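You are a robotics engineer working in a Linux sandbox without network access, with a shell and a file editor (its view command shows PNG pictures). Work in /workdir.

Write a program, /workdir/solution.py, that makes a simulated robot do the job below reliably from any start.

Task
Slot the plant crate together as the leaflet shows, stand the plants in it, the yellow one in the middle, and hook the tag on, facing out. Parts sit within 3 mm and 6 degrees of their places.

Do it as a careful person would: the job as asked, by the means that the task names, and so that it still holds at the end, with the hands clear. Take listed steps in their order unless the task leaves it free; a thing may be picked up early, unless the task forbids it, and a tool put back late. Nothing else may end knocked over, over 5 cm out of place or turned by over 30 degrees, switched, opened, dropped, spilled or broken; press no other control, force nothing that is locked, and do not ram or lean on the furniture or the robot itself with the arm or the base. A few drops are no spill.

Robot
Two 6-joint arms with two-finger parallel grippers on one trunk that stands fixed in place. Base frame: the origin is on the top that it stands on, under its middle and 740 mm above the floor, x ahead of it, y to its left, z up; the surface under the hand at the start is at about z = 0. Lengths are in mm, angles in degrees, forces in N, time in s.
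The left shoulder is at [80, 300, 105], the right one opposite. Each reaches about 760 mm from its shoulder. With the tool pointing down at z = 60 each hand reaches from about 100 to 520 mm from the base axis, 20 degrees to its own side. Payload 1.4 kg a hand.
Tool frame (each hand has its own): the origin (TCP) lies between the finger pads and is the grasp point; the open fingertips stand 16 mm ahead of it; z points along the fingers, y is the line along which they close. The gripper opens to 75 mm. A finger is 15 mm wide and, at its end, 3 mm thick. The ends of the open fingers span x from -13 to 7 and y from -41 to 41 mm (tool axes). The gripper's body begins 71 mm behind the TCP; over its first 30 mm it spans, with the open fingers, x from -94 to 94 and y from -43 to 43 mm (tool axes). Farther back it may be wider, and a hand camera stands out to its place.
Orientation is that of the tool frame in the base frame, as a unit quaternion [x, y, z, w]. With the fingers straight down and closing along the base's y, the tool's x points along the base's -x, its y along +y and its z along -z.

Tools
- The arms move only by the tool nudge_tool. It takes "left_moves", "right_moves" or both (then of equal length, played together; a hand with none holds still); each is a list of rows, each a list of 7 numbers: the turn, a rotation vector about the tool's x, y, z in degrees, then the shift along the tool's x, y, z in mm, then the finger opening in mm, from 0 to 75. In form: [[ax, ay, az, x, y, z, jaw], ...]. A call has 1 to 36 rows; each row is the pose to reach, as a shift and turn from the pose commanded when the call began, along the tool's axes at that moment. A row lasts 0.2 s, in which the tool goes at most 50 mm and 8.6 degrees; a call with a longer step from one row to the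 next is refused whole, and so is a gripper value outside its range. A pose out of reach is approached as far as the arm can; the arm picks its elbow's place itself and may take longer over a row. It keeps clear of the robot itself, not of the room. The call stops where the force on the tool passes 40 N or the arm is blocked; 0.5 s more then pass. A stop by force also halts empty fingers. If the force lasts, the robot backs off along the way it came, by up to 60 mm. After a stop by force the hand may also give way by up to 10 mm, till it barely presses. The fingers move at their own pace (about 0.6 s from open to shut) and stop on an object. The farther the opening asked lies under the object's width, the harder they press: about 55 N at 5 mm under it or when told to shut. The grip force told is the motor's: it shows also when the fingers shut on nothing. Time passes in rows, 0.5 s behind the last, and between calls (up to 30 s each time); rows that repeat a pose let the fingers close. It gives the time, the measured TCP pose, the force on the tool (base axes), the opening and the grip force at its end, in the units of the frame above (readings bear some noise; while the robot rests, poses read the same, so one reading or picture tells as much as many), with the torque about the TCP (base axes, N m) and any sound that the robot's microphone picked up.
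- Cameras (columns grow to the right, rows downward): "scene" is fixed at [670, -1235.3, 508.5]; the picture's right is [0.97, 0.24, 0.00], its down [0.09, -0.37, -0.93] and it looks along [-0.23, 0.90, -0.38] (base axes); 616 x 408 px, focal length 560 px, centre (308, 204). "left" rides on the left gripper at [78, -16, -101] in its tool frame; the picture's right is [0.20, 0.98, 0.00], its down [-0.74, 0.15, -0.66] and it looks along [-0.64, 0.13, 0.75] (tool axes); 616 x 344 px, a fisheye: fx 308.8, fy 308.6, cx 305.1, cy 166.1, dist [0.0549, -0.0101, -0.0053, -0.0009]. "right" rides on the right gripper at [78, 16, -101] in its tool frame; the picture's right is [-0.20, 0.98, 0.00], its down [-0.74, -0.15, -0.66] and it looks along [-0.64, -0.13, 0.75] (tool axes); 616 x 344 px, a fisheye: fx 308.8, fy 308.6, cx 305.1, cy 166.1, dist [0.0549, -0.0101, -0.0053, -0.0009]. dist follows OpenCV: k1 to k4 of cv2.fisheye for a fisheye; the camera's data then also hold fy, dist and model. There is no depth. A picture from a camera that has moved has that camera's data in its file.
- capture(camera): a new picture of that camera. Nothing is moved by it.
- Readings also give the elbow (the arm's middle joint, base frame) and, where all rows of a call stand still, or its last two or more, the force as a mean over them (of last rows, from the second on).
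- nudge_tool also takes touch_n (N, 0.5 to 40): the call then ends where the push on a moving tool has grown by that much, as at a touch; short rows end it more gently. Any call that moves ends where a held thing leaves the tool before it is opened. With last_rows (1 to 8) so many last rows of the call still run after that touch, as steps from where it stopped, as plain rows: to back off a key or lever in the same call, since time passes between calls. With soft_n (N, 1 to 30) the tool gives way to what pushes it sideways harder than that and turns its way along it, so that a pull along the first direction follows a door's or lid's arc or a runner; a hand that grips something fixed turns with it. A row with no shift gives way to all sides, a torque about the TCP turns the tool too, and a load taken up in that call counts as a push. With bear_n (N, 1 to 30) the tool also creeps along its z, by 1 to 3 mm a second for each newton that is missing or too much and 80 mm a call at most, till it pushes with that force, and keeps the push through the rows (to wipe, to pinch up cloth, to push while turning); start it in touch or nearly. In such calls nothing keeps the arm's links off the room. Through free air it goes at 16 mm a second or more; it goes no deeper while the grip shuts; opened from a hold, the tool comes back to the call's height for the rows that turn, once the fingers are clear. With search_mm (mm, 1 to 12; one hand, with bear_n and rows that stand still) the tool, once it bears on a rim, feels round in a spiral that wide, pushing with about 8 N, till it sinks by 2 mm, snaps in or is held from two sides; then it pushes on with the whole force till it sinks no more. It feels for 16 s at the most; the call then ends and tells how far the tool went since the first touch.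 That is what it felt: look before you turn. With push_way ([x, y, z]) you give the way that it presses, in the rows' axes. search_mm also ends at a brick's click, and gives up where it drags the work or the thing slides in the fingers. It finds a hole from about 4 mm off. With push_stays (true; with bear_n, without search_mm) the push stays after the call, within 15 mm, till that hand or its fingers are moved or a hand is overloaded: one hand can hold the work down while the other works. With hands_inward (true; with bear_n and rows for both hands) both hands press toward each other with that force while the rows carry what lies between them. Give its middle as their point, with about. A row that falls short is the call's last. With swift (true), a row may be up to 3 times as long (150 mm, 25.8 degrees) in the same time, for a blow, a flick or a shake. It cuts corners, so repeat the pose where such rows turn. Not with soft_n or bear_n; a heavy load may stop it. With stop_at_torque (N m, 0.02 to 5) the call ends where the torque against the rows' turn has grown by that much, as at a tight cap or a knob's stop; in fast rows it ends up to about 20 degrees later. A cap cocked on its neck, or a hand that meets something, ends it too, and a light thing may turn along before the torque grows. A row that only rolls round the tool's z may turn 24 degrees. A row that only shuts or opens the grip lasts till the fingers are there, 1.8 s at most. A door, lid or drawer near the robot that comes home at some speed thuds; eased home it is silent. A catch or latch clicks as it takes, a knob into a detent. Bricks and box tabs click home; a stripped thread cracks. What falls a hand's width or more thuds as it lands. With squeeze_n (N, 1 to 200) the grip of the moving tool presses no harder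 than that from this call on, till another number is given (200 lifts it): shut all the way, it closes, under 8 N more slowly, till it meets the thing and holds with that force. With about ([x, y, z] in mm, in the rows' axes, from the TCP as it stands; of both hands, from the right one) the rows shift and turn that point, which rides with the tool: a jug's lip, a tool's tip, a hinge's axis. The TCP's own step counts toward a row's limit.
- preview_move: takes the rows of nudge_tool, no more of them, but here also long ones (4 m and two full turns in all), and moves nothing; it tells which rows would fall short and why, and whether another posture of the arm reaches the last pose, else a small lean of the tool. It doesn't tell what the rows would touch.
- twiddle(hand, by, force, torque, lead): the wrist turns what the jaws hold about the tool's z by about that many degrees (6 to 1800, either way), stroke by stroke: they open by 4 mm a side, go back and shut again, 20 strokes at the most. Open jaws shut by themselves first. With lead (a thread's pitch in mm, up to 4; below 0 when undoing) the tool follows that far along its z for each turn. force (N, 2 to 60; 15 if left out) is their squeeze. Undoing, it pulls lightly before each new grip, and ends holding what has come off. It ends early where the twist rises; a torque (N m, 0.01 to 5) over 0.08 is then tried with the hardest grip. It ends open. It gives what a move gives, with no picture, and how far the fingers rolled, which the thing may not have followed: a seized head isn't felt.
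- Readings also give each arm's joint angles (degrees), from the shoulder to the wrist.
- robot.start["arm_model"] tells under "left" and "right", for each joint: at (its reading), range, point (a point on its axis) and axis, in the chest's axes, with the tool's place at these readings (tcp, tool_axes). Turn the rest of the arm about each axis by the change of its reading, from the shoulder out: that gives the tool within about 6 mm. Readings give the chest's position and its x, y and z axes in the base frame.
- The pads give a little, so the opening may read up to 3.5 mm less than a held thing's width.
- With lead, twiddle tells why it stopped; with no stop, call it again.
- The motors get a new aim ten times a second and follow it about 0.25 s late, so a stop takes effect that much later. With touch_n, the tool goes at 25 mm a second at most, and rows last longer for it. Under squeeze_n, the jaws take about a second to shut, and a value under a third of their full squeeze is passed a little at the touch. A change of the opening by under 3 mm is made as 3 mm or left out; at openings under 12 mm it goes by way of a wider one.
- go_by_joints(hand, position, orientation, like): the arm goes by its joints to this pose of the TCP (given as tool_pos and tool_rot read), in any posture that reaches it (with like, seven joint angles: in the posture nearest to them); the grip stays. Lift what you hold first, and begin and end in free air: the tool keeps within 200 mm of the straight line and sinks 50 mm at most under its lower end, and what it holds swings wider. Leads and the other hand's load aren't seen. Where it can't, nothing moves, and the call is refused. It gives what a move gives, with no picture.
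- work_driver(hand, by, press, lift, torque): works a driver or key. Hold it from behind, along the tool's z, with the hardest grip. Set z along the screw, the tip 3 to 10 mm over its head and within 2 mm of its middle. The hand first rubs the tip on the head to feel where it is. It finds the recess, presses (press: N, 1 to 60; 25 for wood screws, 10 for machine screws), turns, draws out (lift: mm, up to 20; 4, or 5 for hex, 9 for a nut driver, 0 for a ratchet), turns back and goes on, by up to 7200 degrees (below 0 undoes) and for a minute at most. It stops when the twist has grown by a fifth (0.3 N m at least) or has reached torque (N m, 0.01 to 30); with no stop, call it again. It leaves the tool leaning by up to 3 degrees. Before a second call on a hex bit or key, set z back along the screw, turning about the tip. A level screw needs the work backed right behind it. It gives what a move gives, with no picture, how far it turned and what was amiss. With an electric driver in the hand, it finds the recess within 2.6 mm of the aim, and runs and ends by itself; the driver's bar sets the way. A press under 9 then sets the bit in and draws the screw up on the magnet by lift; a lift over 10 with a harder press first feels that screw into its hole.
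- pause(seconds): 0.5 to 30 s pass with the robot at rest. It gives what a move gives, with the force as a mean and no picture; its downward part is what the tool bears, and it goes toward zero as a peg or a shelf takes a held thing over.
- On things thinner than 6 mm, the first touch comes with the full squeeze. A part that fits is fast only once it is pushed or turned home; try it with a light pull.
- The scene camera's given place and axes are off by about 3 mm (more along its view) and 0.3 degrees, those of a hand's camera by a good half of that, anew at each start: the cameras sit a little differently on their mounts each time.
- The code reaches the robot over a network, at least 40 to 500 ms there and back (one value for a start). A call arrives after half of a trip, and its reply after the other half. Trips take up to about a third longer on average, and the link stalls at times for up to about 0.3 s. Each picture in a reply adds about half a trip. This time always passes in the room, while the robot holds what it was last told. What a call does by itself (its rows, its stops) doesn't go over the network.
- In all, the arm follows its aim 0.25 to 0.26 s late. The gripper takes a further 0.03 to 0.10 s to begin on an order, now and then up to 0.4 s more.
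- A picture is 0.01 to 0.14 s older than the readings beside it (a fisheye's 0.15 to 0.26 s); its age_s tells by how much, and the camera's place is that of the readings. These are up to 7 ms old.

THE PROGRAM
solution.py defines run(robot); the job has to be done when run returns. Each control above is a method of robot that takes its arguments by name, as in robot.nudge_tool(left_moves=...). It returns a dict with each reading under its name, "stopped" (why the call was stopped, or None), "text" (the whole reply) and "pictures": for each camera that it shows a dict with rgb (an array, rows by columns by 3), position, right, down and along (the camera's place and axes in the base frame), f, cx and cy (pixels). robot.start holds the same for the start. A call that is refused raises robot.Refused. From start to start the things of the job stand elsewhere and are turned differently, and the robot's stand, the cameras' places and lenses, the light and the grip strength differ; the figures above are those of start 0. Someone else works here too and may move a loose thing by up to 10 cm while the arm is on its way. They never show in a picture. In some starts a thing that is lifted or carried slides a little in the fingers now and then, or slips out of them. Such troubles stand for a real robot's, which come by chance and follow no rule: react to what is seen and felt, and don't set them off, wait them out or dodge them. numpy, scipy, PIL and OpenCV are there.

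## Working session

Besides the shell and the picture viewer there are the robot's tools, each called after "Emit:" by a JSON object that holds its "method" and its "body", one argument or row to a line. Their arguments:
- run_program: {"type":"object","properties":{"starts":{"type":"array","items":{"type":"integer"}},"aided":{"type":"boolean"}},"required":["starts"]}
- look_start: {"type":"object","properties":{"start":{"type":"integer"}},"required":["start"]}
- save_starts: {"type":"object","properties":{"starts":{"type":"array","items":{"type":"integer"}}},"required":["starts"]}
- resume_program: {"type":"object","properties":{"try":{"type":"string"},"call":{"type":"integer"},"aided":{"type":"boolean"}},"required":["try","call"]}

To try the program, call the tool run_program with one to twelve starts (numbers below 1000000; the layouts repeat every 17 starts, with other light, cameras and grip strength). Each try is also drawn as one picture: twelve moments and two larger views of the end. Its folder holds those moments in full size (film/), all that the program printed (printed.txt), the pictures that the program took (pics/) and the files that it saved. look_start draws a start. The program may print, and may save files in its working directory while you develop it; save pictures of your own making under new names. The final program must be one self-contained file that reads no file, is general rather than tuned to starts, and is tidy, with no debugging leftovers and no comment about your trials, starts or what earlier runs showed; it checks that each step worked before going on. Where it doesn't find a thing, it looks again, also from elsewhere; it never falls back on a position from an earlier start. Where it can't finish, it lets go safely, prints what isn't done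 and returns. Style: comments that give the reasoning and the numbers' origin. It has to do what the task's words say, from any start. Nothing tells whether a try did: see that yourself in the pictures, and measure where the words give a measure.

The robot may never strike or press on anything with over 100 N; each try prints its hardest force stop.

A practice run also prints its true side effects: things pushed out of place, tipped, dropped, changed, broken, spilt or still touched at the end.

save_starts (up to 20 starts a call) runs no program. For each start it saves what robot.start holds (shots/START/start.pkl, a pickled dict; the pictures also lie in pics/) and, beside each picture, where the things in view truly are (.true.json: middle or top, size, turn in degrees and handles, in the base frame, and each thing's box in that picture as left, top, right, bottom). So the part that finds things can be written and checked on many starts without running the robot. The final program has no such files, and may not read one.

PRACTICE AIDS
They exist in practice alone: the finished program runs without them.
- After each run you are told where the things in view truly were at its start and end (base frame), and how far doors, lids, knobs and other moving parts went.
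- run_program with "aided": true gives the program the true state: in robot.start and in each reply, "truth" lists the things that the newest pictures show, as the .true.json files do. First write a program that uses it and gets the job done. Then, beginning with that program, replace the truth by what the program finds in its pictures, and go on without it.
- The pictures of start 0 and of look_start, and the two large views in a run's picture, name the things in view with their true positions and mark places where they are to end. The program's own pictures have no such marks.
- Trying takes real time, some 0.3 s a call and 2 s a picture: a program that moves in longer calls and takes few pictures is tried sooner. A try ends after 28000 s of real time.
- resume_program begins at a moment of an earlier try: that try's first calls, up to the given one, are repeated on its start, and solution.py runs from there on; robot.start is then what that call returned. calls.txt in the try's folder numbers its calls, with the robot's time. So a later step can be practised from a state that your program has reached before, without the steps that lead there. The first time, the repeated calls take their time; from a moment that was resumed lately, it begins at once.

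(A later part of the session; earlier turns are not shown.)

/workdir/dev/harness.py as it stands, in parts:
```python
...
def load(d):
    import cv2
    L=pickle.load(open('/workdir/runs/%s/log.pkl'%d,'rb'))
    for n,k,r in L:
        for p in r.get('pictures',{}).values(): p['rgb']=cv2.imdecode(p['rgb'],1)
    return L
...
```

```bash
cd /workdir && cat src/e_job.py
```

```text
# ---------------------------------------------------------------- the job

class Seat:
    """A place in the crate, and the piece that has been fitted there."""

    def __init__(self, kind, at, after=(), blossom=None):
        self.kind, self.at, self.after, self.blossom, self.piece = kind, at, after, blossom, None

    def home(self):
        """Where the piece belongs on the floor, given how the pieces that bear it really stand."""
        if self.kind in (LONG, END):
            a, b = (seat.piece.at for seat in self.after)
            ends = []
            for post, other in (a, b), (b, a):
                bottoms = apply(post, [(5.9, GROOVE_OFFSET, POST_HEIGHT), (GROOVE_OFFSET, 5.9, POST_HEIGHT)])
                ends.append(bottoms[norm(bottoms - other[:3, 3], axis=1).argmin()])
            dx, dy, _ = ends[0] - ends[1]
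            return flat(*np.mean(ends, 0)[:2], np.degrees(np.arctan2(dy, dx)), FLOOR_TOP)
        if self.kind is TAG:
            top = apply(self.after[0].piece.at, [(0, 0, SLAT_HEIGHT)])[0]
            return flat(0, top[1], 0, top[2])
        return self.at


def crate_seats():
    """In the leaflet's order; the crate's front is its -y side."""
    posts = [Seat(POST, flat(x, y, yaw, FLOOR_TOP)) for x, y, yaw in MORTISES]
    longs = [Seat(LONG, flat(0, y, 0, FLOOR_TOP), after) for y, after in ((47.5, posts[::2]), (-47.5, posts[1::2]))]
    ends = [Seat(END, flat(x, 0, 90, FLOOR_TOP), after) for x, after in ((114.5, posts[:2]), (-114.5, posts[2:]))]
    pots = [Seat(POT, flat(x, 0, 0, POT_HOLE_BOTTOM), blossom=pink if x else yellow) for x in POT_HOLES]
    return posts + longs + ends + pots + [Seat(TAG, flat(0, -47.5, 0, FLOOR_TOP + SLAT_HEIGHT), longs[1:])]


class Job:
    # Survey rings: radius, height and tilt of the hand.  The first shows nearly all within reach.
    RINGS = (250, 180, 13), (180, 150, 0), (330, 200, 22)

    def __init__(self, robot):
        def pieces(kind, places):
            return [Piece(kind.shape, at, kind) for at in places]

        kit = [('crate floor', [Piece(floor_shape())]),
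               ('timber board', [Piece(rack_shape())] + pieces(POST, POST_SOCKETS)
                + pieces(LONG, LONG_HOLDERS) + pieces(END, END_HOLDERS)),
               ('plant board', [Piece(tray_shape())] + pieces(TAG, [TAG_ON_STAND]))]
        kit += [(name + ' plant', pieces(POT, [np.eye(4)])) for name in ('pink', 'yellow', 'other pink')]
        self.things = [Thing(name, slice(Belief.THINGS + 3 * i, Belief.THINGS + 3 * i + 3), parts)
                       for i, (name, parts) in enumerate(kit)]
        self.floor, self.rack, self.tray, *self.plants = self.things
        self.blossom = {plant.pieces[0]: b for plant, b in zip(self.plants, (pink, yellow, pink))}
        self.seats = crate_seats()
        self.hand = Hand(robot, len(self.things))
        self.arm, self.belief = self.hand.arm, self.hand.belief
        self.held = None
        self.rng = np.random.default_rng(0)

    # ------------------------------------------------------------ the map

    def bodies(self):
        return [(p, self.belief.place(t) @ p.at) for t in self.things if t.known for p in t.pieces]

    def space(self, *without):
        return Space(self.arm, self.bodies(), without)

    def in_the_way(self, camera, pieces):
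        """All else that may hide the pieces, in that camera's frame."""
        bodies = self.bodies() + ([(self.held, self.belief.tool() @ self.belief.in_hand())] if self.held else [])
        return [(p.shape, inv(camera) @ T) for p, T in bodies if p not in pieces]

    def hand_skin(self, opening):
        if not self.held:
            return skin(opening)
        load = self.held.shape.skin()
        return skin(self.held.kind.width, np.c_[apply(self.belief.in_hand(), load[:, :3]), load[:, 3]])

    # ------------------------------------------------------------ moving

    def aimed(self):
        return self.arm.forward(self.hand.command + self.belief.offset)

    def route(self, start, end, opening, ground=0.):
        return self.space().route(start, end, self.hand_skin(opening), self.belief.offset, self.rng, ground)

    def travel(self, T, opening=None):
        """Up to cruising height and over to the point of it that is nearest to T."""
        hand, offset = self.hand, self.belief.offset
        opening = hand.jaw if opening is None else opening
        space, points = self.space(), self.hand_skin(max(opening, hand.jaw))
        first, last = (hand.joints(space.above(P, points, offset)) for P in (self.aimed(), T))
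        if norm(first - hand.command) > .5:
            hand.play(hand.rows(self.route(hand.command, first, hand.jaw), 20))
        hand.play(hand.rows(self.route(first, last, opening, CRUISE - 18)), None if self.held else opening)

    def move(self, T):
        self.hand.play(self.hand.rows(self.route(self.hand.command, self.hand.joints(T), self.hand.jaw), 20))

    def approach(self, T, away):
        """From cruising height, or from near by, to T along the line from T + away."""
        start = self.hand.joints(shifted(T, away))
        self.hand.ease(T, away, self.route(self.hand.command, start, self.hand.jaw)[:-1])

    # ------------------------------------------------------------ looking

    def match(self, view, pieces, where, least):
        """Whether the picture shows the pieces at where(x), or None if too little of them is in view."""
        expected, slope, spread = self.belief.expect(where)
        match = track(view, pieces, expected, spread, self.in_the_way(self.belief.camera(), pieces), self.rng)
        jump = untwist(inv(expected) @ match.T)
        if match.seen < least:
            return None
        if match.share < .58 or jump @ inv(spread) @ jump > 35:
            return False
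        self.belief.update(expected, slope, spread, match)
        for piece, at in zip(pieces, match.places):
            piece.at = at
        return True

    def see(self, view, thing, least=None):
        self.belief.loosen(thing.slot, (.5, .5, .15))  # a loose thing creeps when it is touched
        return self.match(view, thing.pieces, lambda x: self.belief.place(thing, x), least or thing.ample)

    def see_held(self, view):
        """The pads fix the part sideways, but between them it can slide and swing."""
        kind = self.held.kind
        for slide in .5, 5:
            self.belief.loosen(Belief.GRIP, (slide, .03, slide, .03, slide, .03))
            if kind is POT:
                self.belief.loosen(Belief.GRIP, (0, .3, 0, .5, 0, .5))
            if self.match(view, [self.held], lambda x: self.belief.tool(x) @ self.belief.in_hand(x), 25):
                return True
        return False

    def look(self):
        view = self.hand.look()
        if self.held:
            self.check_grip()
            self.see_held(view)
        return view

    def look_at(self, point):
        """A picture that has the point just over the fingertips, taken from well above the work."""
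        ways = np.array(list(itertools.product(range(0, 45, 5), range(230, 500, 30))))
        poses = np.array([aim(point, self.arm.bearing(point), tilt) @ pose(position=-far * SIGHT - CAMERA[:3, 3])
                          for tilt, far in ways])
        opening = self.hand.jaw if self.held else 75
        points = self.hand_skin(opening)
        cost = (self.space().cost(poses, points, self.belief.offset) + ways @ (.1, .1)
                + np.maximum(CRUISE + 25 - lowest(poses, points), 0))
        self.travel(poses[cost.argmin()], opening)
        return self.look()

    def observe(self, thing):
        """Take a picture and bring the held part and the thing up to date."""
        view = self.look()
        if self.see(view, thing, 25) is False:  # its place is known closely, so a corner of it will do
            self.find_again(thing)
            raise Retry('the %s was not where it had been' % thing.name)
        return view

    def inspect(self, thing, piece):
        """Look over the thing before reaching in: from near by, the camera sees little of it."""
        view = self.look_at((self.belief.place(thing) @ piece.at)[:3, 3] * (1, 1, 0) + 30 * UP)
        group = (self.tray, *self.plants)
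        for other in group if thing in group else [thing]:
            if other.pieces and not self.see(view, other) and other is thing:
                self.find_again(thing)

    def refit(self, view, thing, piece, spread):
        """Measure how one piece sits on its thing."""
        camera = self.belief.camera()
        frame = inv(camera) @ self.belief.place(thing)
        match = track(view, [Piece(piece.shape)], frame @ piece.at, np.diag(np.square(spread)),
                      self.in_the_way(camera, [piece]), self.rng)
        if match.share < .55:
            return False
        piece.at = inv(frame) @ match.T
        return True

    def sweep(self, ring, bearings):
        """Pictures from along a ring round the arm's base, with the joint readings of each."""
        radius, height, tilt = ring
        poses = [aim(self.arm.around(b, radius, height), b, tilt) for b in bearings]
        self.travel(poses[0], 75)
        shots = []
        for T in poses:
            self.hand.play(self.hand.rows([self.hand.joints(T)]))
            shots.append((self.hand.look(), self.belief.q))
        return shots

    def locate(self, thing, shots, centre, reach):
        """Search the pictures for the thing, and put it on the map if its outline fits somewhere."""
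        x = self.belief.x
        shots = [(view, self.arm.forward(q + self.belief.offset) @ CAMERA @ twist(x[Belief.MOUNT]))
                 for view, q in shots]
        plan, best = Plan(shots, centre, reach), (0, None, None)
        if thing in self.plants:
            taken = [T[:2, 3] for p, T in self.bodies() if p.kind is POT and p not in thing.pieces]
            guesses = [g for g in plan.plants(self.blossom[thing.pieces[0]])
                       if all(norm(g[:2] - t) > 45 for t in taken)][:3]
        else:
            guesses = plan.outlines(thing.pieces)
        spread = np.diag(np.square([12, 12, 2, .6, .6, 2]))
        for guess in guesses:
            z = self.ground_at(guess[:2]) if thing in self.plants else 0.
            place = flat(*guess, z)
            sights = [(view, camera, inv(camera) @ place, self.in_the_way(camera, thing.pieces))
                      for view, camera in shots]
            sights.sort(key=lambda s: -Samples(s[0], posed(thing.pieces, s[2]), s[3]).weight.sum() / norm(s[2][:3, 3]))
            for view, camera, expected, others in sights[:2]:
                match = track(view, thing.pieces, expected, spread, others, self.rng)
                if match.seen > thing.ample and match.share > max(.6, best[0]):
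                    best = match.share, camera @ match.T, z
        if best[0]:
            _, T, thing.z = best
            yaw = yaw_of(T)
            if thing is self.floor:  # the same both ways round: its front is the side the kit is laid out to
                front = yaw_of(self.belief.place(self.floor if thing.known else self.rack))
                if len(thing.pieces) < 12:
                    yaw = front + (yaw - front + 90) % 180 - 90
            # A degree of doubt in the camera's pitch is 3 % of the distance at this low angle.
            doubt = .03 * norm(T[:3, 3] - self.arm.base)
            self.belief.reset(thing.slot, (*T[:2, 3], yaw), (doubt, doubt, 2))
            thing.known = True
        return bool(best[0])

    def ground_at(self, xy):
        local = np.abs(inv(self.belief.place(self.tray)) @ (*xy, 0, 1))
        return BOARD_TOP if self.tray.known and local[0] < 120 and local[1] < 150 else 0.

    def survey(self):
        bearings = np.arange(-60, 61, 15.)
        shots = self.sweep(self.RINGS[0], bearings)
        for ring in self.RINGS[1:]:
            bearings = bearings[::-1]
            shots += self.sweep(ring, bearings)
            if not self.rack.known:
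                level_camera(self.belief, shots)
            for thing in self.rack, self.floor, self.tray, *self.plants:
                if not thing.known and (thing is self.rack or self.rack.known):
                    self.locate(thing, shots, self.arm.around(0, 350, 0), 520)
            if all(thing.known for thing in self.things):
                return
        raise GiveUp('not found: ' + ', '.join(t.name for t in self.things if not t.known))

    def find_again(self, thing):
        """Somebody may have moved it: look from above, then from farther and farther round."""
        centre = self.belief.place(thing)[:3, 3]
        view = self.look_at(centre + 30 * UP)
        self.belief.loosen(thing.slot, (6, 6, 2))
        if self.see(view, thing):
            return
        if self.locate(thing, [(view, self.belief.q)], centre, 320) and self.see(view, thing):
            return
        bearing, shots = self.arm.bearing(centre), []
        rings = sorted(self.RINGS, key=lambda ring: abs(ring[0] + 120 - norm(centre - self.arm.base)))
        for ring, span in zip(rings, (15, 30, 60)):
            shots += self.sweep(ring, np.unique(np.clip(bearing + np.arange(-span, span + 1, 15), -75, 65)))
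            if self.locate(thing, shots, centre, 320 + 3 * span):
                return
        raise GiveUp('the %s cannot be found' % thing.name)

    # ------------------------------------------------------------ choosing grasps

    def rate(self, kind, place, grasps, space, opening, lift):
        """Cost of each grasp on a part at that place, and the turn of the part that gives it."""
        turns = np.array([flat(yaw=yaw) for yaw in kind.yaws])
        T, offset = place @ turns[:, None] @ grasps, self.belief.offset
        cost = (space.cost(T, skin(opening), offset)
                + .5 * space.cost(backed(T, kind.run_in), skin(opening), offset)
                + .5 * space.cost(shifted(T, lift * UP), skin(kind.width), offset))
        return cost.min(0), turns[cost.argmin(0)]

    def rate_seat(self, seat, grasps):
        kind = seat.kind
        return self.rate(kind, self.belief.place(self.floor) @ seat.home(), grasps, self.space(),
                         kind.release, kind.entry + 12)

    def open_seats(self, kind, piece=None):
        return [s for s in self.seats if s.kind is kind and not s.piece
                and (piece is None or s.blossom is self.blossom.get(piece))]

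    def sources(self, kind):
        """The pieces still to be fitted, each with the thing it is on, nearest first."""
        fitted = [s.piece for s in self.seats]
        return sorted(((t, p) for t in self.things for p in t.of(kind) if p not in fitted),
                      key=lambda s: norm((self.belief.place(s[0]) @ s[1].at)[:3, 3] - self.arm.base))

    def choose(self, kind):
        """The next piece, with the thing it is on, its turn and its grasp; the rest must stay feasible."""
        sources, seats = self.sources(kind), self.open_seats(kind)
        grasps, extra = (np.array(column) for column in zip(*kind.grasps))
        takes = [self.rate(kind, self.belief.place(t) @ p.at, grasps, self.space(p), kind.opening, kind.lift)
                 for t, p in sources]
        puts = np.array([self.rate_seat(seat, grasps)[0] for seat in seats])
        if kind is POT:
            # Nearest first, as it stands in the way of the others.  One that is too far for a
            # grasp that also suits the crate is taken anyhow, and set down nearer first.
            for i in range(len(sources)):
                suits = [seats.index(s) for s in self.open_seats(kind, sources[i][1])]
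                cost = takes[i][0] + extra + np.minimum(puts[suits[0]], 200)
                if np.isfinite(cost.min()):
                    return (*sources[i], takes[i][1][cost.argmin()], grasps[cost.argmin()])
            raise GiveUp('no plant is within reach')
        cost = np.array([take for take, _ in takes])[:, None] + puts + extra
        pairs = np.minimum(cost.min(2), 1000)
        order = min(itertools.permutations(range(len(sources)), len(seats)),
                    key=lambda order: pairs[order, range(len(seats))].sum())
        for j, i in enumerate(order):
            if pairs[i, j] < 1000:
                best = cost[i, j].argmin()
                return (*sources[i], takes[i][1][best], grasps[best])
        raise GiveUp('no grasp takes a %s to its place' % kind.name)

    # ------------------------------------------------------------ taking and putting

    def check_grip(self):
        if abs(self.hand.width - self.held.kind.width + 1) > 3.5:
            name, self.held = self.held.kind.name, None
            raise GiveUp('a %s has left the fingers' % name)

    def take(self, thing, piece, turned, grasp):
        kind, hand, belief = piece.kind, self.hand, self.belief

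        def target():
            return belief.place(thing) @ piece.at @ turned @ grasp

        self.travel(backed(target(), kind.run_in), kind.opening)
        if kind in (POT, TAG):
            self.move(backed(target(), kind.run_in))
        before = target()
        self.observe(thing)
        if norm((target() - before)[:3, 3]) > 30:
            raise Retry('the %s is not where it seemed' % thing.name)
        for _ in range(4):
            self.approach(target(), -kind.run_in * target()[:3, 2])
            self.observe(thing)
            hand.learn(belief.tool())
            miss = untwist(inv(target()) @ belief.tool())
            if abs(miss[1]) < (2.5 if kind is POT else 1.2) and norm(miss[:3]) < 3.5:
                break
        hand.set_jaw(0, squeeze_n=kind.squeeze)
        hand.set_jaw(0)
        if abs(hand.width - kind.width + 1) > 3.5:
            hand.set_jaw(kind.opening)
            hand.slide(-kind.run_in * belief.tool()[:3, 2])
            raise Retry('the fingers did not close on the %s' % kind.name)
        # The pads square the part up; along them it sits as far off as the hand was.
        belief.grasp, self.held = inv(grasp), piece
        piece.settle(np.eye(4))
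        belief.reset(Belief.GRIP, (-miss[0], 0, -miss[2], 0, -miss[4], 0), (1.5, .15, 1.5, .25, 1, .25))
        thing.pieces.remove(piece)
        belief.loosen(thing.slot, (2, 2, .5))
        hand.slide(kind.lift * UP)
        self.look()

    def let_go(self, thing):
        """Open where the held part stands and draw back; it now belongs to the thing."""
        hand, belief, piece = self.hand, self.belief, self.held
        piece.settle(inv(belief.place(thing)) @ belief.tool() @ belief.in_hand())
        hand.relax()
        hand.set_jaw(piece.kind.release, squeeze_n=200)
        self.held = None
        thing.pieces.append(piece)
        hand.slide(-piece.kind.run_in * belief.tool()[:3, 2])
        return piece

    def put(self):
        kind, belief = self.held.kind, self.belief
        self.inspect(self.floor, self.floor.pieces[0])
        grasp = inv(belief.in_hand())[None]
        ratings = [(seat, *self.rate_seat(seat, grasp)) for seat in self.open_seats(kind, self.held)]
        if kind is POT:
            ratings = [r for r in ratings[:1] if r[1][0] < 200]
            if not ratings:
                return self.set_down_nearer()
        seat, cost, turns = min(ratings, key=lambda r: r[1][0])
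        if np.isinf(cost[0]):
            raise GiveUp('the %s cannot be brought to its place' % kind.name)
        self.insert(seat, turns[0])
        piece = self.let_go(self.floor)
        piece.settle(seat.home() @ turns[0])
        view = self.observe(self.floor)
        self.refit(view, self.floor, piece, (1, 1, 1, 1, 1, 2.5))
        seat.piece = piece

    def insert(self, seat, turned):
        """Peck at the rim, lightly, till the part goes in; then press it home.

        Sliding about on the rim would only rock the posts.  So after each miss the hand
        rises, corrects what the picture showed, and comes down again.
        """
        kind, hand, belief = seat.kind, self.hand, self.belief
        foot = flat(z=kind.foot)

        def tool_for(x, y, yaw, height):
            return belief.place(self.floor) @ seat.home() @ turned @ flat(x, y, yaw, height) @ inv(belief.in_hand())

        def measure():
            """x, y, yaw and height of the part's foot against its home."""
            self.observe(self.floor)
            E = inv(belief.place(self.floor) @ seat.home() @ turned @ foot) @ belief.tool() @ belief.in_hand() @ foot
            return np.array([E[0, 3], E[1, 3], yaw_of(E), E[2, 3]])

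        def margin(error):
            """Positive where the part would go in."""
            across = np.abs(error[..., 1]) + kind.play[2] * np.abs(np.radians(error[..., 2]))
            return np.minimum(kind.play[0] - np.abs(error[..., 0]), kind.play[1] - across)

        # What the camera may have got wrong, weighted by how well it explains the misses so far.
        biases = self.rng.normal(size=(600, 3)) * kind.doubt
        odds = np.ones(len(biases))

        def chances(error):
            return np.clip(.5 + margin(error[..., None, :3] + biases), 0, 1)

        hover = max(kind.entry + 7, 80 - seat.at[2, 3] if kind is POT else 0)
        self.travel(tool_for(0, 0, 0, hover + 14))
        measure()
        if kind is TAG:  # the plate hangs lower than the hook: bring it down well outside the slat
            self.approach(tool_for(0, -8, 0, hover + 14), 20 * UP)
        for _ in range(3):
            self.approach(tool_for(0, 0, 0, hover), 14 * UP)
            error = measure()
            hand.learn(belief.tool())
            if kind is not POT or margin(error) > -2.5:
                break
        wish, patience = np.zeros(3), 0
        for _ in range(24):
            hand.ease(tool_for(*wish, kind.entry + 3), (hover - kind.entry + 7) * UP)
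            error = measure()
            hand.learn(belief.tool(), .7)
            patience += 1
            if chances(error) @ odds < (.8 - .1 * patience) * (chances(wish) @ odds):
                continue
            hand.slide(-(error[3] - kind.entry + 6) * UP, 2)
            before, error = error, measure()
            if error[3] < kind.entry - 3:
                break
            odds *= 1 - .85 * chances(before)
            wish, patience = -biases[(chances(-biases) @ odds).argmax()], 0
        else:
            raise Retry('the %s does not go in' % kind.name)
        # The arm gives about 0.6 N for each mm that the command lies beyond the seat.
        for beyond in 3, 8, 8, 8:
            hand.slide(-(error[3] + beyond) * UP, 6)
            error = measure()
            if error[3] < 1.5:
                return
        hand.relax()
        raise Retry('the %s does not go home' % kind.name)

    def set_down_nearer(self):
        """Stand the held plant where it can be taken again from above."""
        belief, piece = self.belief, self.held
        space, grasps = self.space(), np.array([inv(belief.in_hand()), POT.grasps[2][0]])
        best = np.inf, None
        for bearing, radius in itertools.product(range(-60, 20, 5), range(440, 580, 30)):
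            xy = self.arm.around(bearing, radius, 0)[:2]
            grounds = {self.ground_at(xy + d) for d in rectangle(0, 0, 60, 60)}
            place = flat(*xy, 0, max(grounds))
            if len(grounds) == 1 and space.gaps(place, POT.shape.skin() + (0, 0, 25, 0)).min() > 22:
                cost, turns = self.rate(POT, place, grasps, space, POT.opening, 25)
                total = cost.sum() + norm(place[:3, 3] - belief.tool()[:3, 3]) / 50
                if total < best[0]:
                    best = total, place @ turns[0]
        if best[1] is None:
            raise GiveUp('there is no room to set the plant down')
        place = best[1]
        self.travel(shifted(place, 25 * UP) @ inv(belief.in_hand()))
        self.see(self.look(), self.tray)
        self.approach(shifted(place, -5 * UP) @ inv(belief.in_hand()), 30 * UP)
        plant = next(p for p in self.plants if not p.pieces)
        plant.z, plant.known = place[2, 3], True
        belief.reset(plant.slot, (*(belief.tool() @ belief.in_hand())[:2, 3], 0), (4, 4, 1))
        self.let_go(plant).settle(np.eye(4))

    # ------------------------------------------------------------ the whole

    def do(self):
        self.survey()
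        for kind in POST, LONG, END, POT, TAG:
            troubles = 0
            while self.open_seats(kind):
                try:
                    if not self.held:
                        if kind in (POT, TAG):
                            self.inspect(*self.sources(kind)[0])
                        self.take(*self.choose(kind))
                    self.put()
                except Retry as why:
                    troubles += 1
                    print('Trying again:', why)
                    if troubles > 8:
                        raise GiveUp(why)
        self.travel(aim(self.arm.around(-30, 250, 180), -30, 13), 75)


def run(robot):
    job = Job(robot)
    try:
        job.do()
        print('The crate is built, planted and tagged.')
    except (GiveUp, Retry) as why:
        print('Stopped:', why)
```

```bash
cd /workdir && cat dev/harness.py dev/why.py dev/ed.py dev/ov.py dev/stats.py dev/slips.py dev/build.sh && cat solution.py && ls runs | tail -20
```

```text
import sys,pickle,time,traceback,numpy as np,zlib
sys.path.insert(0,'/workdir/dev')
import crate as C
np.set_printoptions(precision=1,suppress=True,linewidth=220)
class Rec:
    def __init__(s,robot): s.r=robot; s.start=robot.start; s.log=[('start',{},robot.start)]; s.Refused=robot.Refused; s.t=0
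    def __getattr__(s,n):
        def f(**k):
            r=getattr(s.r,n)(**k); s.log.append((n,k,r)); s.t=r.get('time',s.t); return r
        return f
class Play:
    class Refused(Exception): pass
    def __init__(s,log): s.all=log; s.start=log[0][2]; s.log=log[:1]; s.t=0
    def __getattr__(s,n):
        def f(**k):
            if len(s.log)>=len(s.all): raise EOFError
            e=s.all[len(s.log)]; assert e[0]==n,(len(s.log),n,e[0]); s.log.append(e); s.t=e[2].get('time',s.t); return e[2]
        return f
R=None; J=None
OUT=sys.stdout
def P(*a): print('[%d]'%(len(R.log)-1),*a,file=OUT,flush=True)
def say(*a):
    P('SAY',*a)
    if OUT is not sys.stdout: print(*a)

def wrap(cls,name,after=None,before=None):
    f=getattr(cls,name)
    def g(s,*a,**k):
        if before: before(s,*a,**k)
        r=f(s,*a,**k)
        if after: after(s,r,*a,**k)
        return r
    setattr(cls,name,g)
last={}; OV=[]
_track=C.track
def track(view,pieces,expected,spread,others,rng):
    m=_track(view,pieces,expected,spread,others,rng); last.update(m=m,view=view,jump=C.untwist(C.inv(expected)@m.T),spread=spread); OV.append((len(R.log)-1,m.samples.pixels.astype(np.float32),m.found.copy(),m.share)); return m

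def ms():
    m=last['m']; j=last['jump']; return 'n%d %.2f d%.0f'%(m.seen,m.share,j@C.inv(last['spread'])@j)
import io
STATES={}
SHARED=lambda:[C.POST,C.LONG,C.END,C.POT,C.TAG]+[k.shape for k in (C.POST,C.LONG,C.END,C.POT,C.TAG)]
class Pk(pickle.Pickler):
    def persistent_id(s,o):
        if o is R: return -1
        if isinstance(o,(C.Kind,C.Shape)):
            for i,k in enumerate(SHARED()):
                if o is k: return i
class Uk(pickle.Unpickler):
    def persistent_load(s,i): return R if i==-1 else SHARED()[i]
def snap(tag=None):
    f=io.BytesIO(); Pk(f).dump(J); STATES[len(R.log)-1 if tag is None else tag]=zlib.compress(f.getvalue())
def state(d,n):
    S=pickle.load(open('/workdir/runs/%s/states.pkl'%d,'rb'))
    if n not in S: print(list(S))
    return Uk(io.BytesIO(zlib.decompress(S[n]))).load()
def hook():
    C.track=track; C.print=say
    def init(s,r,*a):
        global J; J=s
    wrap(C.Job,'__init__',init)
    wrap(C.Job,'see',lambda s,r,v,t,*a:P('  see',t.name,ms(),s.belief.x[t.slot],'off',s.belief.offset,'' if r else 'FAIL'))
    wrap(C.Job,'see_held',lambda s,r,v:P('  held',ms(),s.belief.x[18:24],'mount',s.belief.x[12:15],'w',s.hand.width,'' if r else 'FAIL'))
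    wrap(C.Job,'refit',lambda s,r,v,t,p,sp:P('  refit',p.kind.name,ms(),C.untwist(p.at),'' if r else 'FAIL'))
    wrap(C.Job,'locate',lambda s,r,t,*a:P('locate',t.name,r,s.belief.x[t.slot],t.z,'off',s.belief.offset))
    def tilt(T): return 'tilt %.0f'%np.degrees(np.arccos(-T[2,2]))
    wrap(C.Job,'take',before=lambda s,t,p,y,g:P('TAKE',p.kind.name,t.name,p.at[:2,3],'heading %.0f'%C.yaw_of(p.at@y@g@np.diag([-1.,1,-1,1])),tilt(g),'t',R.t,'cpu %.0f'%time.process_time()))
    wrap(C.Job,'insert',before=lambda s,seat,y:P('INSERT',seat.kind.name,seat.at[:2,3],'turn %.0f'%C.yaw_of(y)),after=lambda s,r,seat,y:P('HOME'))
    wrap(C.Job,'choose',before=lambda s,*a:snap())
    wrap(C.Job,'put',before=lambda s,*a:snap())
    wrap(C.Job,'find_again',before=lambda s,t:P('FIND',t.name))
    wrap(C.Job,'set_down_nearer',before=lambda s:P('STAGE'))
    wrap(C.Hand,'learn',lambda s,r,*a:P('  lag',np.round(s.lag*10)))
    def prof(fr,ev,arg):
        if ev=='return' and fr.f_code.co_name=='measure' and arg is not None: P(' ERR',np.round(arg,2).tolist(),'F',R.log[-2][2].get('right_contact_force'))
        if ev=='return' and fr.f_code.co_name=='take' and 'miss' in fr.f_locals: P(' miss',fr.f_locals['miss'],'w',J.hand.width)
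    sys.setprofile(prof)
def run(robot,live=True):
    global R,OUT
    if live: OUT=open('detail.txt','w')
    R=Rec(robot) if live else robot; hook()
    try: C.run(R)
    except EOFError: pass
    except Exception: say(traceback.format_exc())
    finally:
        sys.setprofile(None); P('end t',R.t,'cpu %.0f'%time.process_time())
        snap('end'); pickle.dump(STATES,open('states.pkl' if live else '/workdir/runs/%s/states.pkl'%sys.argv[1],'wb'))
        pickle.dump(OV,open('ov.pkl' if live else '/workdir/runs/%s/ov.pkl'%sys.argv[1],'wb'))
        if live:
            import cv2
            for n,k,r in R.log:
                for p in r.get('pictures',{}).values(): p['rgb']=cv2.imencode('.png',np.ascontiguousarray(p['rgb']))[1]
            pickle.dump(R.log,open('log.pkl','wb'))
def load(d):
    import cv2
    L=pickle.load(open('/workdir/runs/%s/log.pkl'%d,'rb'))
    for n,k,r in L:
        for p in r.get('pictures',{}).values(): p['rgb']=cv2.imdecode(p['rgb'],1)
    return L
if __name__=='__main__':
  import harness; harness.run(harness.Play(load(sys.argv[1])[:int(sys.argv[2])+1 if len(sys.argv)>2 else None]),False)
import sys; sys.path.insert(0,'/workdir/dev')
from harness import *
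from crate import *
def names(job,*without):
    n=['trunk']*len(TRUNK)
    for t in job.things:
        for p in t.pieces:
            if p not in without: n+=[(p.kind.name if p.kind else '')+'@'+t.name]*len(p.shape.solids)
    return n+['fence','ground']
def why(job,T,opening,*without):
    sp=job.space(*without); q=job.arm.inverse(T)-job.belief.offset; g=sp.gaps(T,skin(opening)); n=names(job,*without)
    return 'room %.0f gap %.0f %s'%(job.arm.room(q),g.min(),n[g.argmin()][:22])+('' if np.isnan(q).any() else ' '+str(np.round(q).astype(int)))
def sub(f,a,b,n=1):
    p='/workdir/src/'+f+'.py'; s=open(p).read()
    assert s.count(a)>=1,(f,a[:60]); assert n!=1 or s.count(a)==1,('many',f,a[:60])
    open(p,'w').write(s.replace(a,b))
def cut(f,a,b,new):
    """replace from the start of a up to (not including) b"""
    p='/workdir/src/'+f+'.py'; s=open(p).read()
    i=s.index(a); j=s.index(b,i+1) if b else len(s)
    open(p,'w').write(s[:i]+new+s[j:])
# python3 dev/ov.py RUN out.png scale cols [crop=x0,y0,x1,y1] [raw] calls...
import sys,pickle,cv2,numpy as np,os
d,out,scale,cols=sys.argv[1],sys.argv[2],float(sys.argv[3]),int(sys.argv[4])
rest=sys.argv[5:]; crop=(0,0,616,344); raw='raw' in rest; both='both' in rest; gain=1
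for a in rest:
    if a.startswith('crop='): crop=tuple(map(int,a[5:].split(',')))
    if a.startswith('gain='): gain=float(a[5:])
calls=[int(a) for a in rest if a.isdigit()]
L=pickle.load(open('/workdir/runs/%s/log.pkl'%d,'rb'))
f='/workdir/runs/%s/ov.pkl'%d
OV=pickle.load(open(f,'rb')) if os.path.exists(f) else []
ims=[]
for c in calls:
  while L[c][0]!='capture': c+=1
  for mode in ((0,1) if both else (0,) if raw else (1,)):
    p=list(L[c][2]['pictures'].values())[0]
    im=cv2.imdecode(p['rgb'],1)[:,:,::-1][crop[1]:crop[3],crop[0]:crop[2]]
    im=(255*(im/255.)**(1/gain)).astype(np.uint8)
    im=np.ascontiguousarray(cv2.resize(im,None,fx=scale,fy=scale,interpolation=cv2.INTER_CUBIC))
    if mode:
      for n,px,found,share in OV:
        if n==c:
            for (x,y),ok in zip((px-crop[:2]+.5)*scale-.5,found): cv2.circle(im,(int(round(x)),int(round(y))),1 if scale>2.5 else 0,(0,255,0) if ok else (0,0,255),-1)
    cv2.putText(im,str(c),(3,14),0,.5,(255,255,255),1)
    ims.append(im)
while len(ims)%cols: ims.append(0*ims[0])
cv2.imwrite('/workdir/v/'+out,np.vstack([np.hstack(ims[i:i+cols]) for i in range(0,len(ims),cols)]))
import sys,re,collections,numpy as np
D=collections.defaultdict(list)
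for d in sys.argv[1:]:
    kind=''
    for l in open(d+'/detail.txt'):
        m=re.match(r'\[(\d+)\] (TAKE|INSERT) (\w+)',l)
        if m: kind=m[2][0]+m[3]
        m=re.match(r'\[(\d+)\]\s+(see [a-z ]+|held|refit [a-z ]+) n(\d+) ([\d.]+) d(\d+)',l)
        if m: D[(m[2].replace('other ','').replace('pink ','').replace('yellow ',''),kind)].append((int(m[3]),float(m[4]),int(m[5]),'FAIL' in l))
for k,v in sorted(D.items()):
    v=np.array(v); ok=v[v[:,3]==0]
    print('%-32s'%(' '.join(k)),len(v),'fail',int(v[:,3].sum()),*(['seen',np.percentile(ok[:,0],[0,10,50]).round(),'share',np.percentile(ok[:,1],[0,10,50]).round(2),'d',np.percentile(ok[:,2],[50,90,100]).round()] if len(ok) else []))
import sys,re,numpy as np
for d in sys.argv[1:]:
    prev=None; out=[]
    for l in open(d+'/detail.txt'):
        m=re.match(r'\[(\d+)\] TAKE (\w+)',l)
        if m: prev=None; kind=m[2]; first=None
        m=re.match(r'\[(\d+)\]\s+held n(\d+) ([\d.]+) d\d+ \[([^\]]*)\]',l)
        if m and 'FAIL' not in l:
            v=np.array(m[4].split(),float)
            if prev is None:
                if abs(v).max()>3: out.append('%s %s first %s'%(m[1],kind,v[[0,2,4]]))
            elif abs(v-prev).max()>1.5: out.append('%s %s %s'%(m[1],kind,np.round(v-prev,1)[[0,2,4]]))
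            prev=v
        elif m and int(m[2])>25: out.append('%s %s FAIL n%s %s'%(m[1],kind,m[2],m[3]))
    print(d,'; '.join(out))
cd /workdir; cat src/a_shapes.py src/b_vision.py src/c_arm.py src/d_search.py src/e_job.py > dev/crate.py
import sys; sys.path.insert(0,'/workdir/dev')
from harness import run
002_start1
003_start0
004_start0
005_start0
006_start0
007_start0
008_start0
008_start3
008_start7
009_start0
010_start0
011_start0
011_start1
011_start2
011_start7
012_start0
012_start1
012_start2
012_start7
```

```bash
cd /workdir && ls -d runs/012* && tail -120 runs/012_start1/detail.txt
```

```text
runs/012_start0
runs/012_start1
runs/012_start2
runs/012_start7
[255]   see crate floor n338 0.94 d1 [ 432.7 -213.5  -46. ] off [ 0.1  0.1  0.1  2.7 -0.5  1.9] 
[255]  ERR [0.57, -0.8, -0.08, -0.34] F [6.4, -0.6, 1.8]
[255] HOME
[259]   see crate floor n578 0.95 d1 [ 432.7 -214.   -46.1] off [ 0.1  0.1  0.2  2.7 -0.5  1.9] 
[259]   refit end slat n37 0.87 d0 [115.6   0.7  20.    0.    0.   89.7] 
[262]   see plant board n196 0.93 d1 [ 663.1 -417.3  -26.2] off [ 0.2  0.1  0.1  2.6 -0.6  2. ] 
[262]   see pink plant n81 0.83 d0 [ 605.1 -399.1   -0.1] off [ 0.2  0.1  0.1  2.5 -0.6  2. ] 
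[262]   see yellow plant n8 0.00 d0 [ 706.4 -430.6   -0. ] off [ 0.2  0.1  0.1  2.5 -0.6  2. ] FAIL
[262]   see other pink plant n26 0.84 d0 [ 682.4 -331.1    0. ] off [ 0.2  0.1  0.1  2.5 -0.6  2. ] FAIL
[262] TAKE plant pink plant [0. 0.] heading 0 tilt 30 t 446.8 cpu 128
[265]   see pink plant n96 0.88 d0 [ 605.2 -398.8   -0.2] off [ 0.2  0.1  0.1  2.5 -0.7  2. ] 
[267]   see pink plant n100 0.90 d2 [ 605.3 -397.8   -0.4] off [ 0.2  0.2  0.1  2.5 -0.7  2. ] 
[267]   lag [ 4.  7. -6.  2.  1.  3.]
[269]   see pink plant n106 0.91 d1 [ 605.5 -397.1   -0.7] off [ 0.2  0.2  0.1  2.4 -0.8  1.9] 
[269]   lag [ 4.  5. -7.  1.  0.  5.]
[273]   held n86 0.87 d2 [-4.  -0.2 -2.3  0.2  0.2 -0.1] mount [-2.2 -0.9 -0.3] w 51.0 
[273]  miss [ 2.2 -0.5  1.9 -0.2  0.4 -0.4] w 51.0
[276]   held n68 0.86 d0 [-4.  -0.3 -2.1  0.2  0.7 -0. ] mount [-2.2 -0.9 -0.3] w 51.0 
[276]   see crate floor n545 0.90 d1 [ 432.9 -212.9  -46.1] off [ 0.2  0.1 -0.   2.5 -0.4  2. ] 
[276] INSERT plant [66.  0.] turn 60
[278]   held n86 0.85 d0 [-4.2 -0.4 -1.6  0.1  1.   0. ] mount [-2.2 -0.9 -0.4] w 51.0 
[278]   see crate floor n289 0.84 d1 [ 433.  -213.1  -46.1] off [ 0.2 -0.   0.2  2.6 -0.4  2.1] 
[278]  ERR [-3.56, 0.45, -0.23, 83.26] F [0.1, 0.4, 0.4]
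[280]   held n81 0.84 d0 [-4.4 -0.4 -1.5  0.1  1.3  0. ] mount [-2.2 -0.8 -0.4] w 51.0 
[280]   see crate floor n306 0.83 d1 [ 433.1 -212.6  -46.1] off [ 0.2 -0.1  0.3  2.6 -0.4  2. ] 
[280]  ERR [-0.46, 0.02, -0.03, 69.87] F [0.9, -0.5, 0.4]
[280]   lag [ 4. -0. -3. -3.  3.  4.]
[282]   held n51 0.79 d0 [-4.3 -0.5 -1.5  0.   1.2  0. ] mount [-2.2 -0.8 -0.4] w 51.0 
[282]   see crate floor n314 0.88 d1 [ 433.2 -212.1  -46.2] off [ 0.2 -0.   0.3  2.6 -0.5  2. ] 
[282]  ERR [-0.29, 1.28, 0.37, 15.95] F [0.4, 0.3, 0.1]
[282]   lag [ 4. -0. -1. -5.  4.  4.]
[284]   held n23 0.61 d0 [-4.3 -0.5 -1.5  0.   1.2  0. ] mount [-2.2 -0.8 -0.4] w 51.0 FAIL
[284]   see crate floor n305 0.92 d1 [ 433.2 -211.6  -46.3] off [ 0.1 -0.   0.3  2.7 -0.6  2. ] 
[284]  ERR [-0.69, 1.61, 0.52, 6.41] F [-0.2, 0.0, 0.2]
[286]   held n3 0.00 d0 [-4.3 -0.5 -1.5  0.   1.2  0. ] mount [-2.2 -0.8 -0.4] w 51.0 FAIL
[286]   see crate floor n189 0.89 d0 [ 433.2 -211.7  -46.3] off [ 0.1 -0.   0.3  2.7 -0.6  2. ] 
[286]  ERR [1.29, 1.23, 0.57, -1.61] F [1.1, -0.1, 0.2]
[286] HOME
[290]   see crate floor n465 0.90 d1 [ 433.  -212.4  -46.2] off [ 0.1 -0.   0.3  2.6 -0.6  1.9] 
[290]   refit plant n40 0.76 d0 [65.1  0.1  8.4 -0.1 -0.2 60. ] 
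[292]   see plant board n312 0.83 d7 [ 664.5 -416.   -26.2] off [ 0.2  0.8  0.7  2.9 -0.6  2.2] 
[292]   see yellow plant n49 0.74 d1 [ 706.4 -430.6   -0. ] off [ 0.2  0.8  0.7  2.9 -0.6  2.2] FAIL
[292]   see other pink plant n88 0.83 d0 [ 695.3 -330.     0. ] off [ 0.2  0.8  0.7  2.9 -0.6  2.2] 
[292] TAKE plant other pink plant [0. 0.] heading 15 tilt 45 t 501.1 cpu 138
[295]   see other pink plant n72 0.83 d7 [ 695.2 -330.1    0. ] off [ 0.2  0.3  0.1  2.7 -0.6  2.2] 
[297]   see other pink plant n91 0.82 d1 [ 694.9 -329.8   -0. ] off [ 0.1  0.3  0.1  2.7 -0.6  2.1] 
[297]   lag [  4.  12. -17.  13.   1.   6.]
[299]   see other pink plant n112 0.90 d0 [ 694.8 -329.6   -0. ] off [ 0.1  0.3  0.1  2.7 -0.6  2.1] 
[299]   lag [  3.  12. -19.  15.   2.   3.]
[303]   held n91 0.66 d7 [-1.4 -0.3  1.9  0.3 -1.2 -0.3] mount [-2.2 -0.8 -0.6] w 50.5 
[303]  miss [-0.2  0.9  0.6 -0.1 -0.1  0.2] w 50.5
[306]   held n79 0.62 d4 [-2.2 -0.2  1.3  0.4 -0.3 -0.3] mount [-2.2 -0.8 -0.6] w 50.5 
[306]   see crate floor n630 0.89 d1 [ 434.  -212.4  -46.2] off [ 0.1  0.3 -0.3  2.8 -0.3  2.1] 
[306] INSERT plant [-66.   0.] turn 120
[308]   held n81 0.71 d1 [-3.  -0.3  4.   0.3  2.7 -0.2] mount [-2.2 -0.8 -0.6] w 50.5 
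[308]   see crate floor n227 0.79 d0 [ 434.  -212.3  -46.3] off [ 0.1  0.2 -0.1  2.8 -0.3  2.1] 
[308]  ERR [-5.42, 1.61, -0.35, 80.59] F [3.2, -0.1, -0.2]
[310]   held n79 0.71 d0 [-3.  -0.4  4.2  0.3  2.9 -0.2] mount [-2.2 -0.8 -0.6] w 50.5 
[310]   see crate floor n265 0.82 d1 [ 433.9 -212.1  -46.2] off [ 0.1  0.2  0.   2.7 -0.3  2. ] 
[310]  ERR [-1.54, -0.29, -0.28, 71.8] F [0.7, -0.2, -0.8]
[310]   lag [ 2.  2. -2. -4. -4.  3.]
[312]   held n13 0.67 d1 [-3.  -0.4  4.1  0.3  2.9 -0.2] mount [-2.2 -0.8 -0.6] w 50.5 FAIL
[312]   see crate floor n107 0.89 d1 [ 433.8 -212.1  -46.1] off [ 0.1  0.3  0.1  2.5 -0.3  1.9] 
[312]  ERR [0.61, -0.34, 0.1, 14.8] F [0.8, -0.3, 0.9]
[312]   lag [ 2.  2. -2. -4. -3.  3.]
[314]   held n0 0.00 d0 [-3.  -0.4  4.2  0.3  2.9 -0.2] mount [-2.2 -0.8 -0.6] w 50.5 FAIL
[314]   see crate floor n157 0.95 d0 [ 433.9 -211.9  -46. ] off [ 0.1  0.2  0.2  2.5 -0.3  1.9] 
[314]  ERR [0.56, 0.13, -0.03, 6.83] F [0.4, -1.1, 0.5]
[316]   held n0 0.00 d0 [-3.  -0.4  4.1  0.3  2.9 -0.2] mount [-2.1 -0.8 -0.6] w 50.5 FAIL
[316]   see crate floor n184 0.96 d1 [ 433.6 -211.8  -46.1] off [ 0.1  0.3  0.1  2.4 -0.5  1.9] 
[316]  ERR [1.69, -2.06, 0.08, -0.53] F [0.0, -1.1, 1.3]
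[316] HOME
[320]   see crate floor n190 0.87 d1 [ 433.4 -212.2  -46.2] off [ 0.1  0.3  0.2  2.5 -0.6  1.8] 
[320]   refit plant n5 0.00 d0 [-67.   -0.1   8.   -0.3  -0.2 120. ] FAIL
[323]   see plant board n240 0.88 d2 [ 664.6 -416.5  -26. ] off [ 0.2  0.1  0.3  2.4 -0.7  1.9] 
[323]   see yellow plant n86 0.79 d1 [ 723.3 -433.4   -0. ] off [ 0.2  0.1  0.3  2.4 -0.7  1.9] 
[323] TAKE plant yellow plant [0. 0.] heading 0 tilt 55 t 563.7 cpu 151
[326]   see yellow plant n100 0.85 d1 [ 723.2 -433.4   -0. ] off [ 0.2  0.3  0.1  2.3 -0.8  2.1] 
[328]   see yellow plant n112 0.92 d1 [ 723.  -433.3    0. ] off [ 0.1  0.4  0.1  2.2 -0.7  2.2] 
[328]   lag [ 4.  7. -8.  6.  3.  5.]
[330]   see yellow plant n112 0.91 d0 [ 723.2 -433.2    0. ] off [ 0.1  0.4  0.1  2.2 -0.7  2.2] 
[330]   lag [ 4.  6. -7.  8.  2.  5.]
[334]   held n79 0.61 d11 [-5.6  0.1 -2.4 -0.1 -0.4  0.1] mount [-2.2 -1.  -0.7] w 51.6 
[334]  miss [ 0.7 -0.3  0.9  0.1 -0.  -0.1] w 51.6
[337]   held n75 0.60 d0 [-5.6  0.1 -2.4  0.  -0.4 -0.1] mount [-2.2 -1.  -0.7] w 51.6 
[337]   see crate floor n565 0.83 d1 [ 434.  -212.5  -46.2] off [ 0.2  0.2 -0.1  2.5 -0.3  2.3] 
[337] INSERT plant [0. 0.] turn 90
[339]   held n70 0.60 d0 [-5.8  0.1 -2.4  0.  -0.5 -0.1] mount [-2.2 -1.  -0.7] w 51.6 
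[339]   see crate floor n225 0.94 d1 [ 433.9 -212.5  -46.3] off [ 0.2  0.3 -0.   2.6 -0.4  2.2] 
[339]  ERR [-4.06, 3.29, 0.16, 82.96] F [-0.7, 0.0, 0.7]
[341]   held n84 0.75 d1 [-5.5 -0.  -2.5  0.2 -0.5 -0.3] mount [-2.2 -1.  -0.7] w 51.6 
[341]   see crate floor n264 0.89 d1 [ 434.  -212.1  -46.3] off [ 0.2  0.3  0.1  2.5 -0.4  2.1] 
[341]  ERR [-4.34, 0.93, -0.09, 69.51] F [0.1, -1.4, 0.2]
[341]   lag [  4.   2.   0. -13.   1.   7.]
[343]   held n0 0.00 d0 [-5.5 -0.  -2.5  0.2 -0.5 -0.3] mount [-2.2 -1.  -0.8] w 51.6 FAIL
[343]   see crate floor n227 0.95 d1 [ 433.9 -212.   -46.3] off [ 0.2  0.4  0.   2.5 -0.4  2.1] 
[343]  ERR [0.29, -0.16, -0.45, 14.23] F [0.2, 0.1, -0.3]
[343]   lag [  4.   2.  -1. -10.  -0.   4.]
[345]   held n0 0.00 d0 [-5.5 -0.  -2.5  0.2 -0.5 -0.3] mount [-2.2 -1.  -0.8] w 51.6 FAIL
[345]   see crate floor n268 0.98 d0 [ 433.9 -212.   -46.3] off [ 0.2  0.4  0.   2.5 -0.4  2.1] 
[345]  ERR [0.74, -0.7, -0.43, 5.87] F [-0.5, -0.8, 0.1]
[347]   held n0 0.00 d0 [-5.5 -0.  -2.5  0.2 -0.5 -0.3] mount [-2.2 -1.1 -0.8] w 51.6 FAIL
[347]   see crate floor n271 0.97 d0 [ 433.9 -212.1  -46.3] off [ 0.2  0.4  0.   2.5 -0.4  2.1] 
[347]  ERR [2.32, -1.81, -0.37, -0.3] F [-0.7, 0.6, 1.4]
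[347] HOME
[351]   see crate floor n404 0.86 d6 [ 433.2 -212.   -46.1] off [ 0.1  0.3  0.4  2.2 -0.8  2.2] 
[351]   refit plant n0 0.00 d0 [ 0.  0.  8.  0.  0. 90.] FAIL
[354]   see plant board n231 0.97 d1 [ 664.1 -416.5  -26.1] off [ 0.2  0.1  0.2  2.3 -0.9  2. ] 
[354] TAKE tag plant board [  0.4 -99.8] heading -1 tilt 40 t 622.3 cpu 160
[357]   see plant board n214 0.93 d1 [ 664.1 -416.5  -26.1] off [ 0.1  0.1  0.3  2.4 -0.7  2.2] 
[359]   see plant board n233 0.82 d0 [ 663.9 -416.6  -26.1] off [ 0.2  0.1  0.3  2.4 -0.7  2.1] 
[359]   lag [  1.   9. -10.   3.   3.   2.]
[361]   see plant board n202 0.85 d0 [ 664.  -416.6  -26.1] off [ 0.2  0.1  0.3  2.4 -0.7  2.1] 
[361]   lag [ 2.  7. -8.  4.  2.  3.]
[365]   held n92 0.63 d6 [ 0.6 -0.1 -4.2 -0.   0.  -0.1] mount [-2.2 -1.2 -0.6] w 13.2 
[365]  miss [-0.4 -0.9  0.9  0.5 -0.2 -0.4] w 13.2
[368]   held n94 0.76 d1 [ 0.8 -0.2 -4.3 -0.1  0.  -0.1] mount [-2.2 -1.2 -0.6] w 13.2 
[368]   see crate floor n613 0.85 d1 [ 432.7 -211.8  -46.1] off [ 0.2 -0.  -0.1  2.5 -0.4  2.1] 
[368] SAY Stopped: the tag cannot be brought to its place
[368] end t 647.1 cpu 163
```

```bash
cd /workdir && ls shots | head -30; ls shots/0 shots/0/pics 2>/dev/null; python3 - <<'E'
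import pickle,json,glob
s=pickle.load(open('shots/0/start.pkl','rb'))
m=s['arm_model']['right']
print(m['range']); print(m['at']); print(m['point']); print(m['axis'])
f=sorted(glob.glob('shots/0/**/*scene*.true.json',recursive=True)); print(f)
d=json.load(open(f[0]))
for t in (d if isinstance(d,list) else d.get('things',d)): print(t)
E
```

```text
0
1
10
11
12
13
14
15
16
2
3
4
5
6
7
8
9
shots/0:
pics
start.pkl

shots/0/pics:
000_left.json
000_left.png
000_left.true.json
000_right.json
000_right.png
000_right.true.json
000_scene.json
000_scene.png
000_scene.true.json
[[-148.0, 173.0], [-88.0, 118.0], [0.0, 0.0], [2.0, 175.0], [-88.0, 88.0], [2.0, 178.0], [-118.0, 118.0]]
[-62.01, 21.32, 0.0, 80.06, 77.94, 90.46, -61.89]
[[60.0, -300.0, -40.9], [69.4, -317.6, 0.0], [69.4, -317.6, 0.0], [114.5, -402.4, 246.0], [232.7, -625.0, 256.4], [251.6, -660.6, 182.9], [233.0, -626.2, 147.1]]
[[0.0, 0.0, 1.0], [0.8831, 0.4693, 0.0], [0.0, 0.0, 0.0], [0.8831, 0.4693, 0.0], [0.8831, 0.4693, 0.0], [-0.4692, 0.883, -0.0117], [-0.0016, -0.0142, -0.9999]]
['shots/0/pics/000_scene.true.json']
{'name': 'crate floor', 'centre': [467.0, -282.0, 10.0], 'size': [252.0, 118.0, 20.0], 'yaw': -39.0, 'tilt': 0, 'foot_top_z': [0.0, 20.0], 'box': [268, 219, 397, 291]}
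{'name': 'grooved corner post', 'centre': [91.0, -97.0, 44.0], 'size': [24.0, 24.0, 69.0], 'yaw': -41.0, 'tilt': 0, 'foot_top_z': [9.0, 78.0], 'box': [183, 170, 197, 197]}
{'name': 'grooved corner post', 'centre': [130.0, -131.0, 44.0], 'size': [24.0, 24.0, 69.0], 'yaw': 49.0, 'tilt': 0, 'foot_top_z': [9.0, 78.0], 'box': [192, 176, 206, 204]}
{'name': 'grooved corner post', 'centre': [169.0, -165.0, 44.0], 'size': [24.0, 24.0, 69.0], 'yaw': 49.0, 'tilt': 0, 'foot_top_z': [9.0, 78.0], 'box': [202, 182, 217, 212]}
{'name': 'grooved corner post', 'centre': [209.0, -199.0, 44.0], 'size': [24.0, 24.0, 69.0], 'yaw': -41.0, 'tilt': 0, 'foot_top_z': [9.0, 78.0], 'box': [212, 189, 229, 220]}
{'name': 'long slat', 'centre': [301.0, 26.0, 33.0], 'size': [210.0, 6.0, 50.0], 'yaw': -41.0, 'tilt': 0, 'foot_top_z': [8.0, 58.0], 'box': [267, 160, 316, 203]}
{'name': 'long slat', 'centre': [261.0, -19.0, 33.0], 'size': [210.0, 6.0, 50.0], 'yaw': -41.0, 'tilt': 0, 'foot_top_z': [8.0, 58.0], 'box': [247, 164, 294, 209]}
{'name': 'end slat', 'centre': [165.0, -42.0, 33.0], 'size': [76.0, 6.0, 50.0], 'yaw': -41.0, 'tilt': 0, 'foot_top_z': [8.0, 58.0], 'box': [220, 171, 238, 199]}
{'name': 'end slat', 'centre': [253.0, -118.0, 33.0], 'size': [76.0, 6.0, 50.0], 'yaw': -41.0, 'tilt': 0, 'foot_top_z': [8.0, 58.0], 'box': [243, 184, 262, 215]}
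{'name': 'pink dwarf dianthus', 'centre': [603.0, -474.0, 54.0], 'size': [53.0, 53.0, 91.0], 'yaw': 44.0, 'tilt': 0, 'foot_top_z': [8.0, 99.0], 'box': [371, 262, 406, 323]}
{'name': 'yellow dwarf dianthus', 'centre': [700.0, -548.0, 54.0], 'size': [53.0, 53.0, 91.0], 'yaw': 114.0, 'tilt': 0, 'foot_top_z': [8.0, 99.0], 'box': [432, 294, 474, 362]}
{'name': 'pink dwarf dianthus', 'centre': [710.0, -442.0, 54.0], 'size': [53.0, 53.0, 91.0], 'yaw': -176.0, 'tilt': 0, 'foot_top_z': [8.0, 99.0], 'box': [442, 260, 478, 306]}
{'name': 'chalk tag', 'centre': [579.0, -580.0, 34.0], 'size': [50.0, 14.0, 34.0], 'yaw': -46.0, 'tilt': 1, 'foot_top_z': [17.0, 51.0], 'box': [348, 321, 371, 360]}
{'name': 'plant crate leaflet', 'centre': [563.0, 4.0, 133.0], 'size': [420.0, 193.0, 265.0], 'yaw': -45.0, 'tilt': 0, 'foot_top_z': [0.0, 265.0], 'box': [315, 78, 494, 250]}
{'name': 'crate timber board', 'centre': [222.0, -65.0, 10.0], 'size': [240.0, 300.0, 20.0], 'yaw': -41.0, 'tilt': 0, 'foot_top_z': [0.0, 20.0], 'box': [170, 181, 328, 236]}
```

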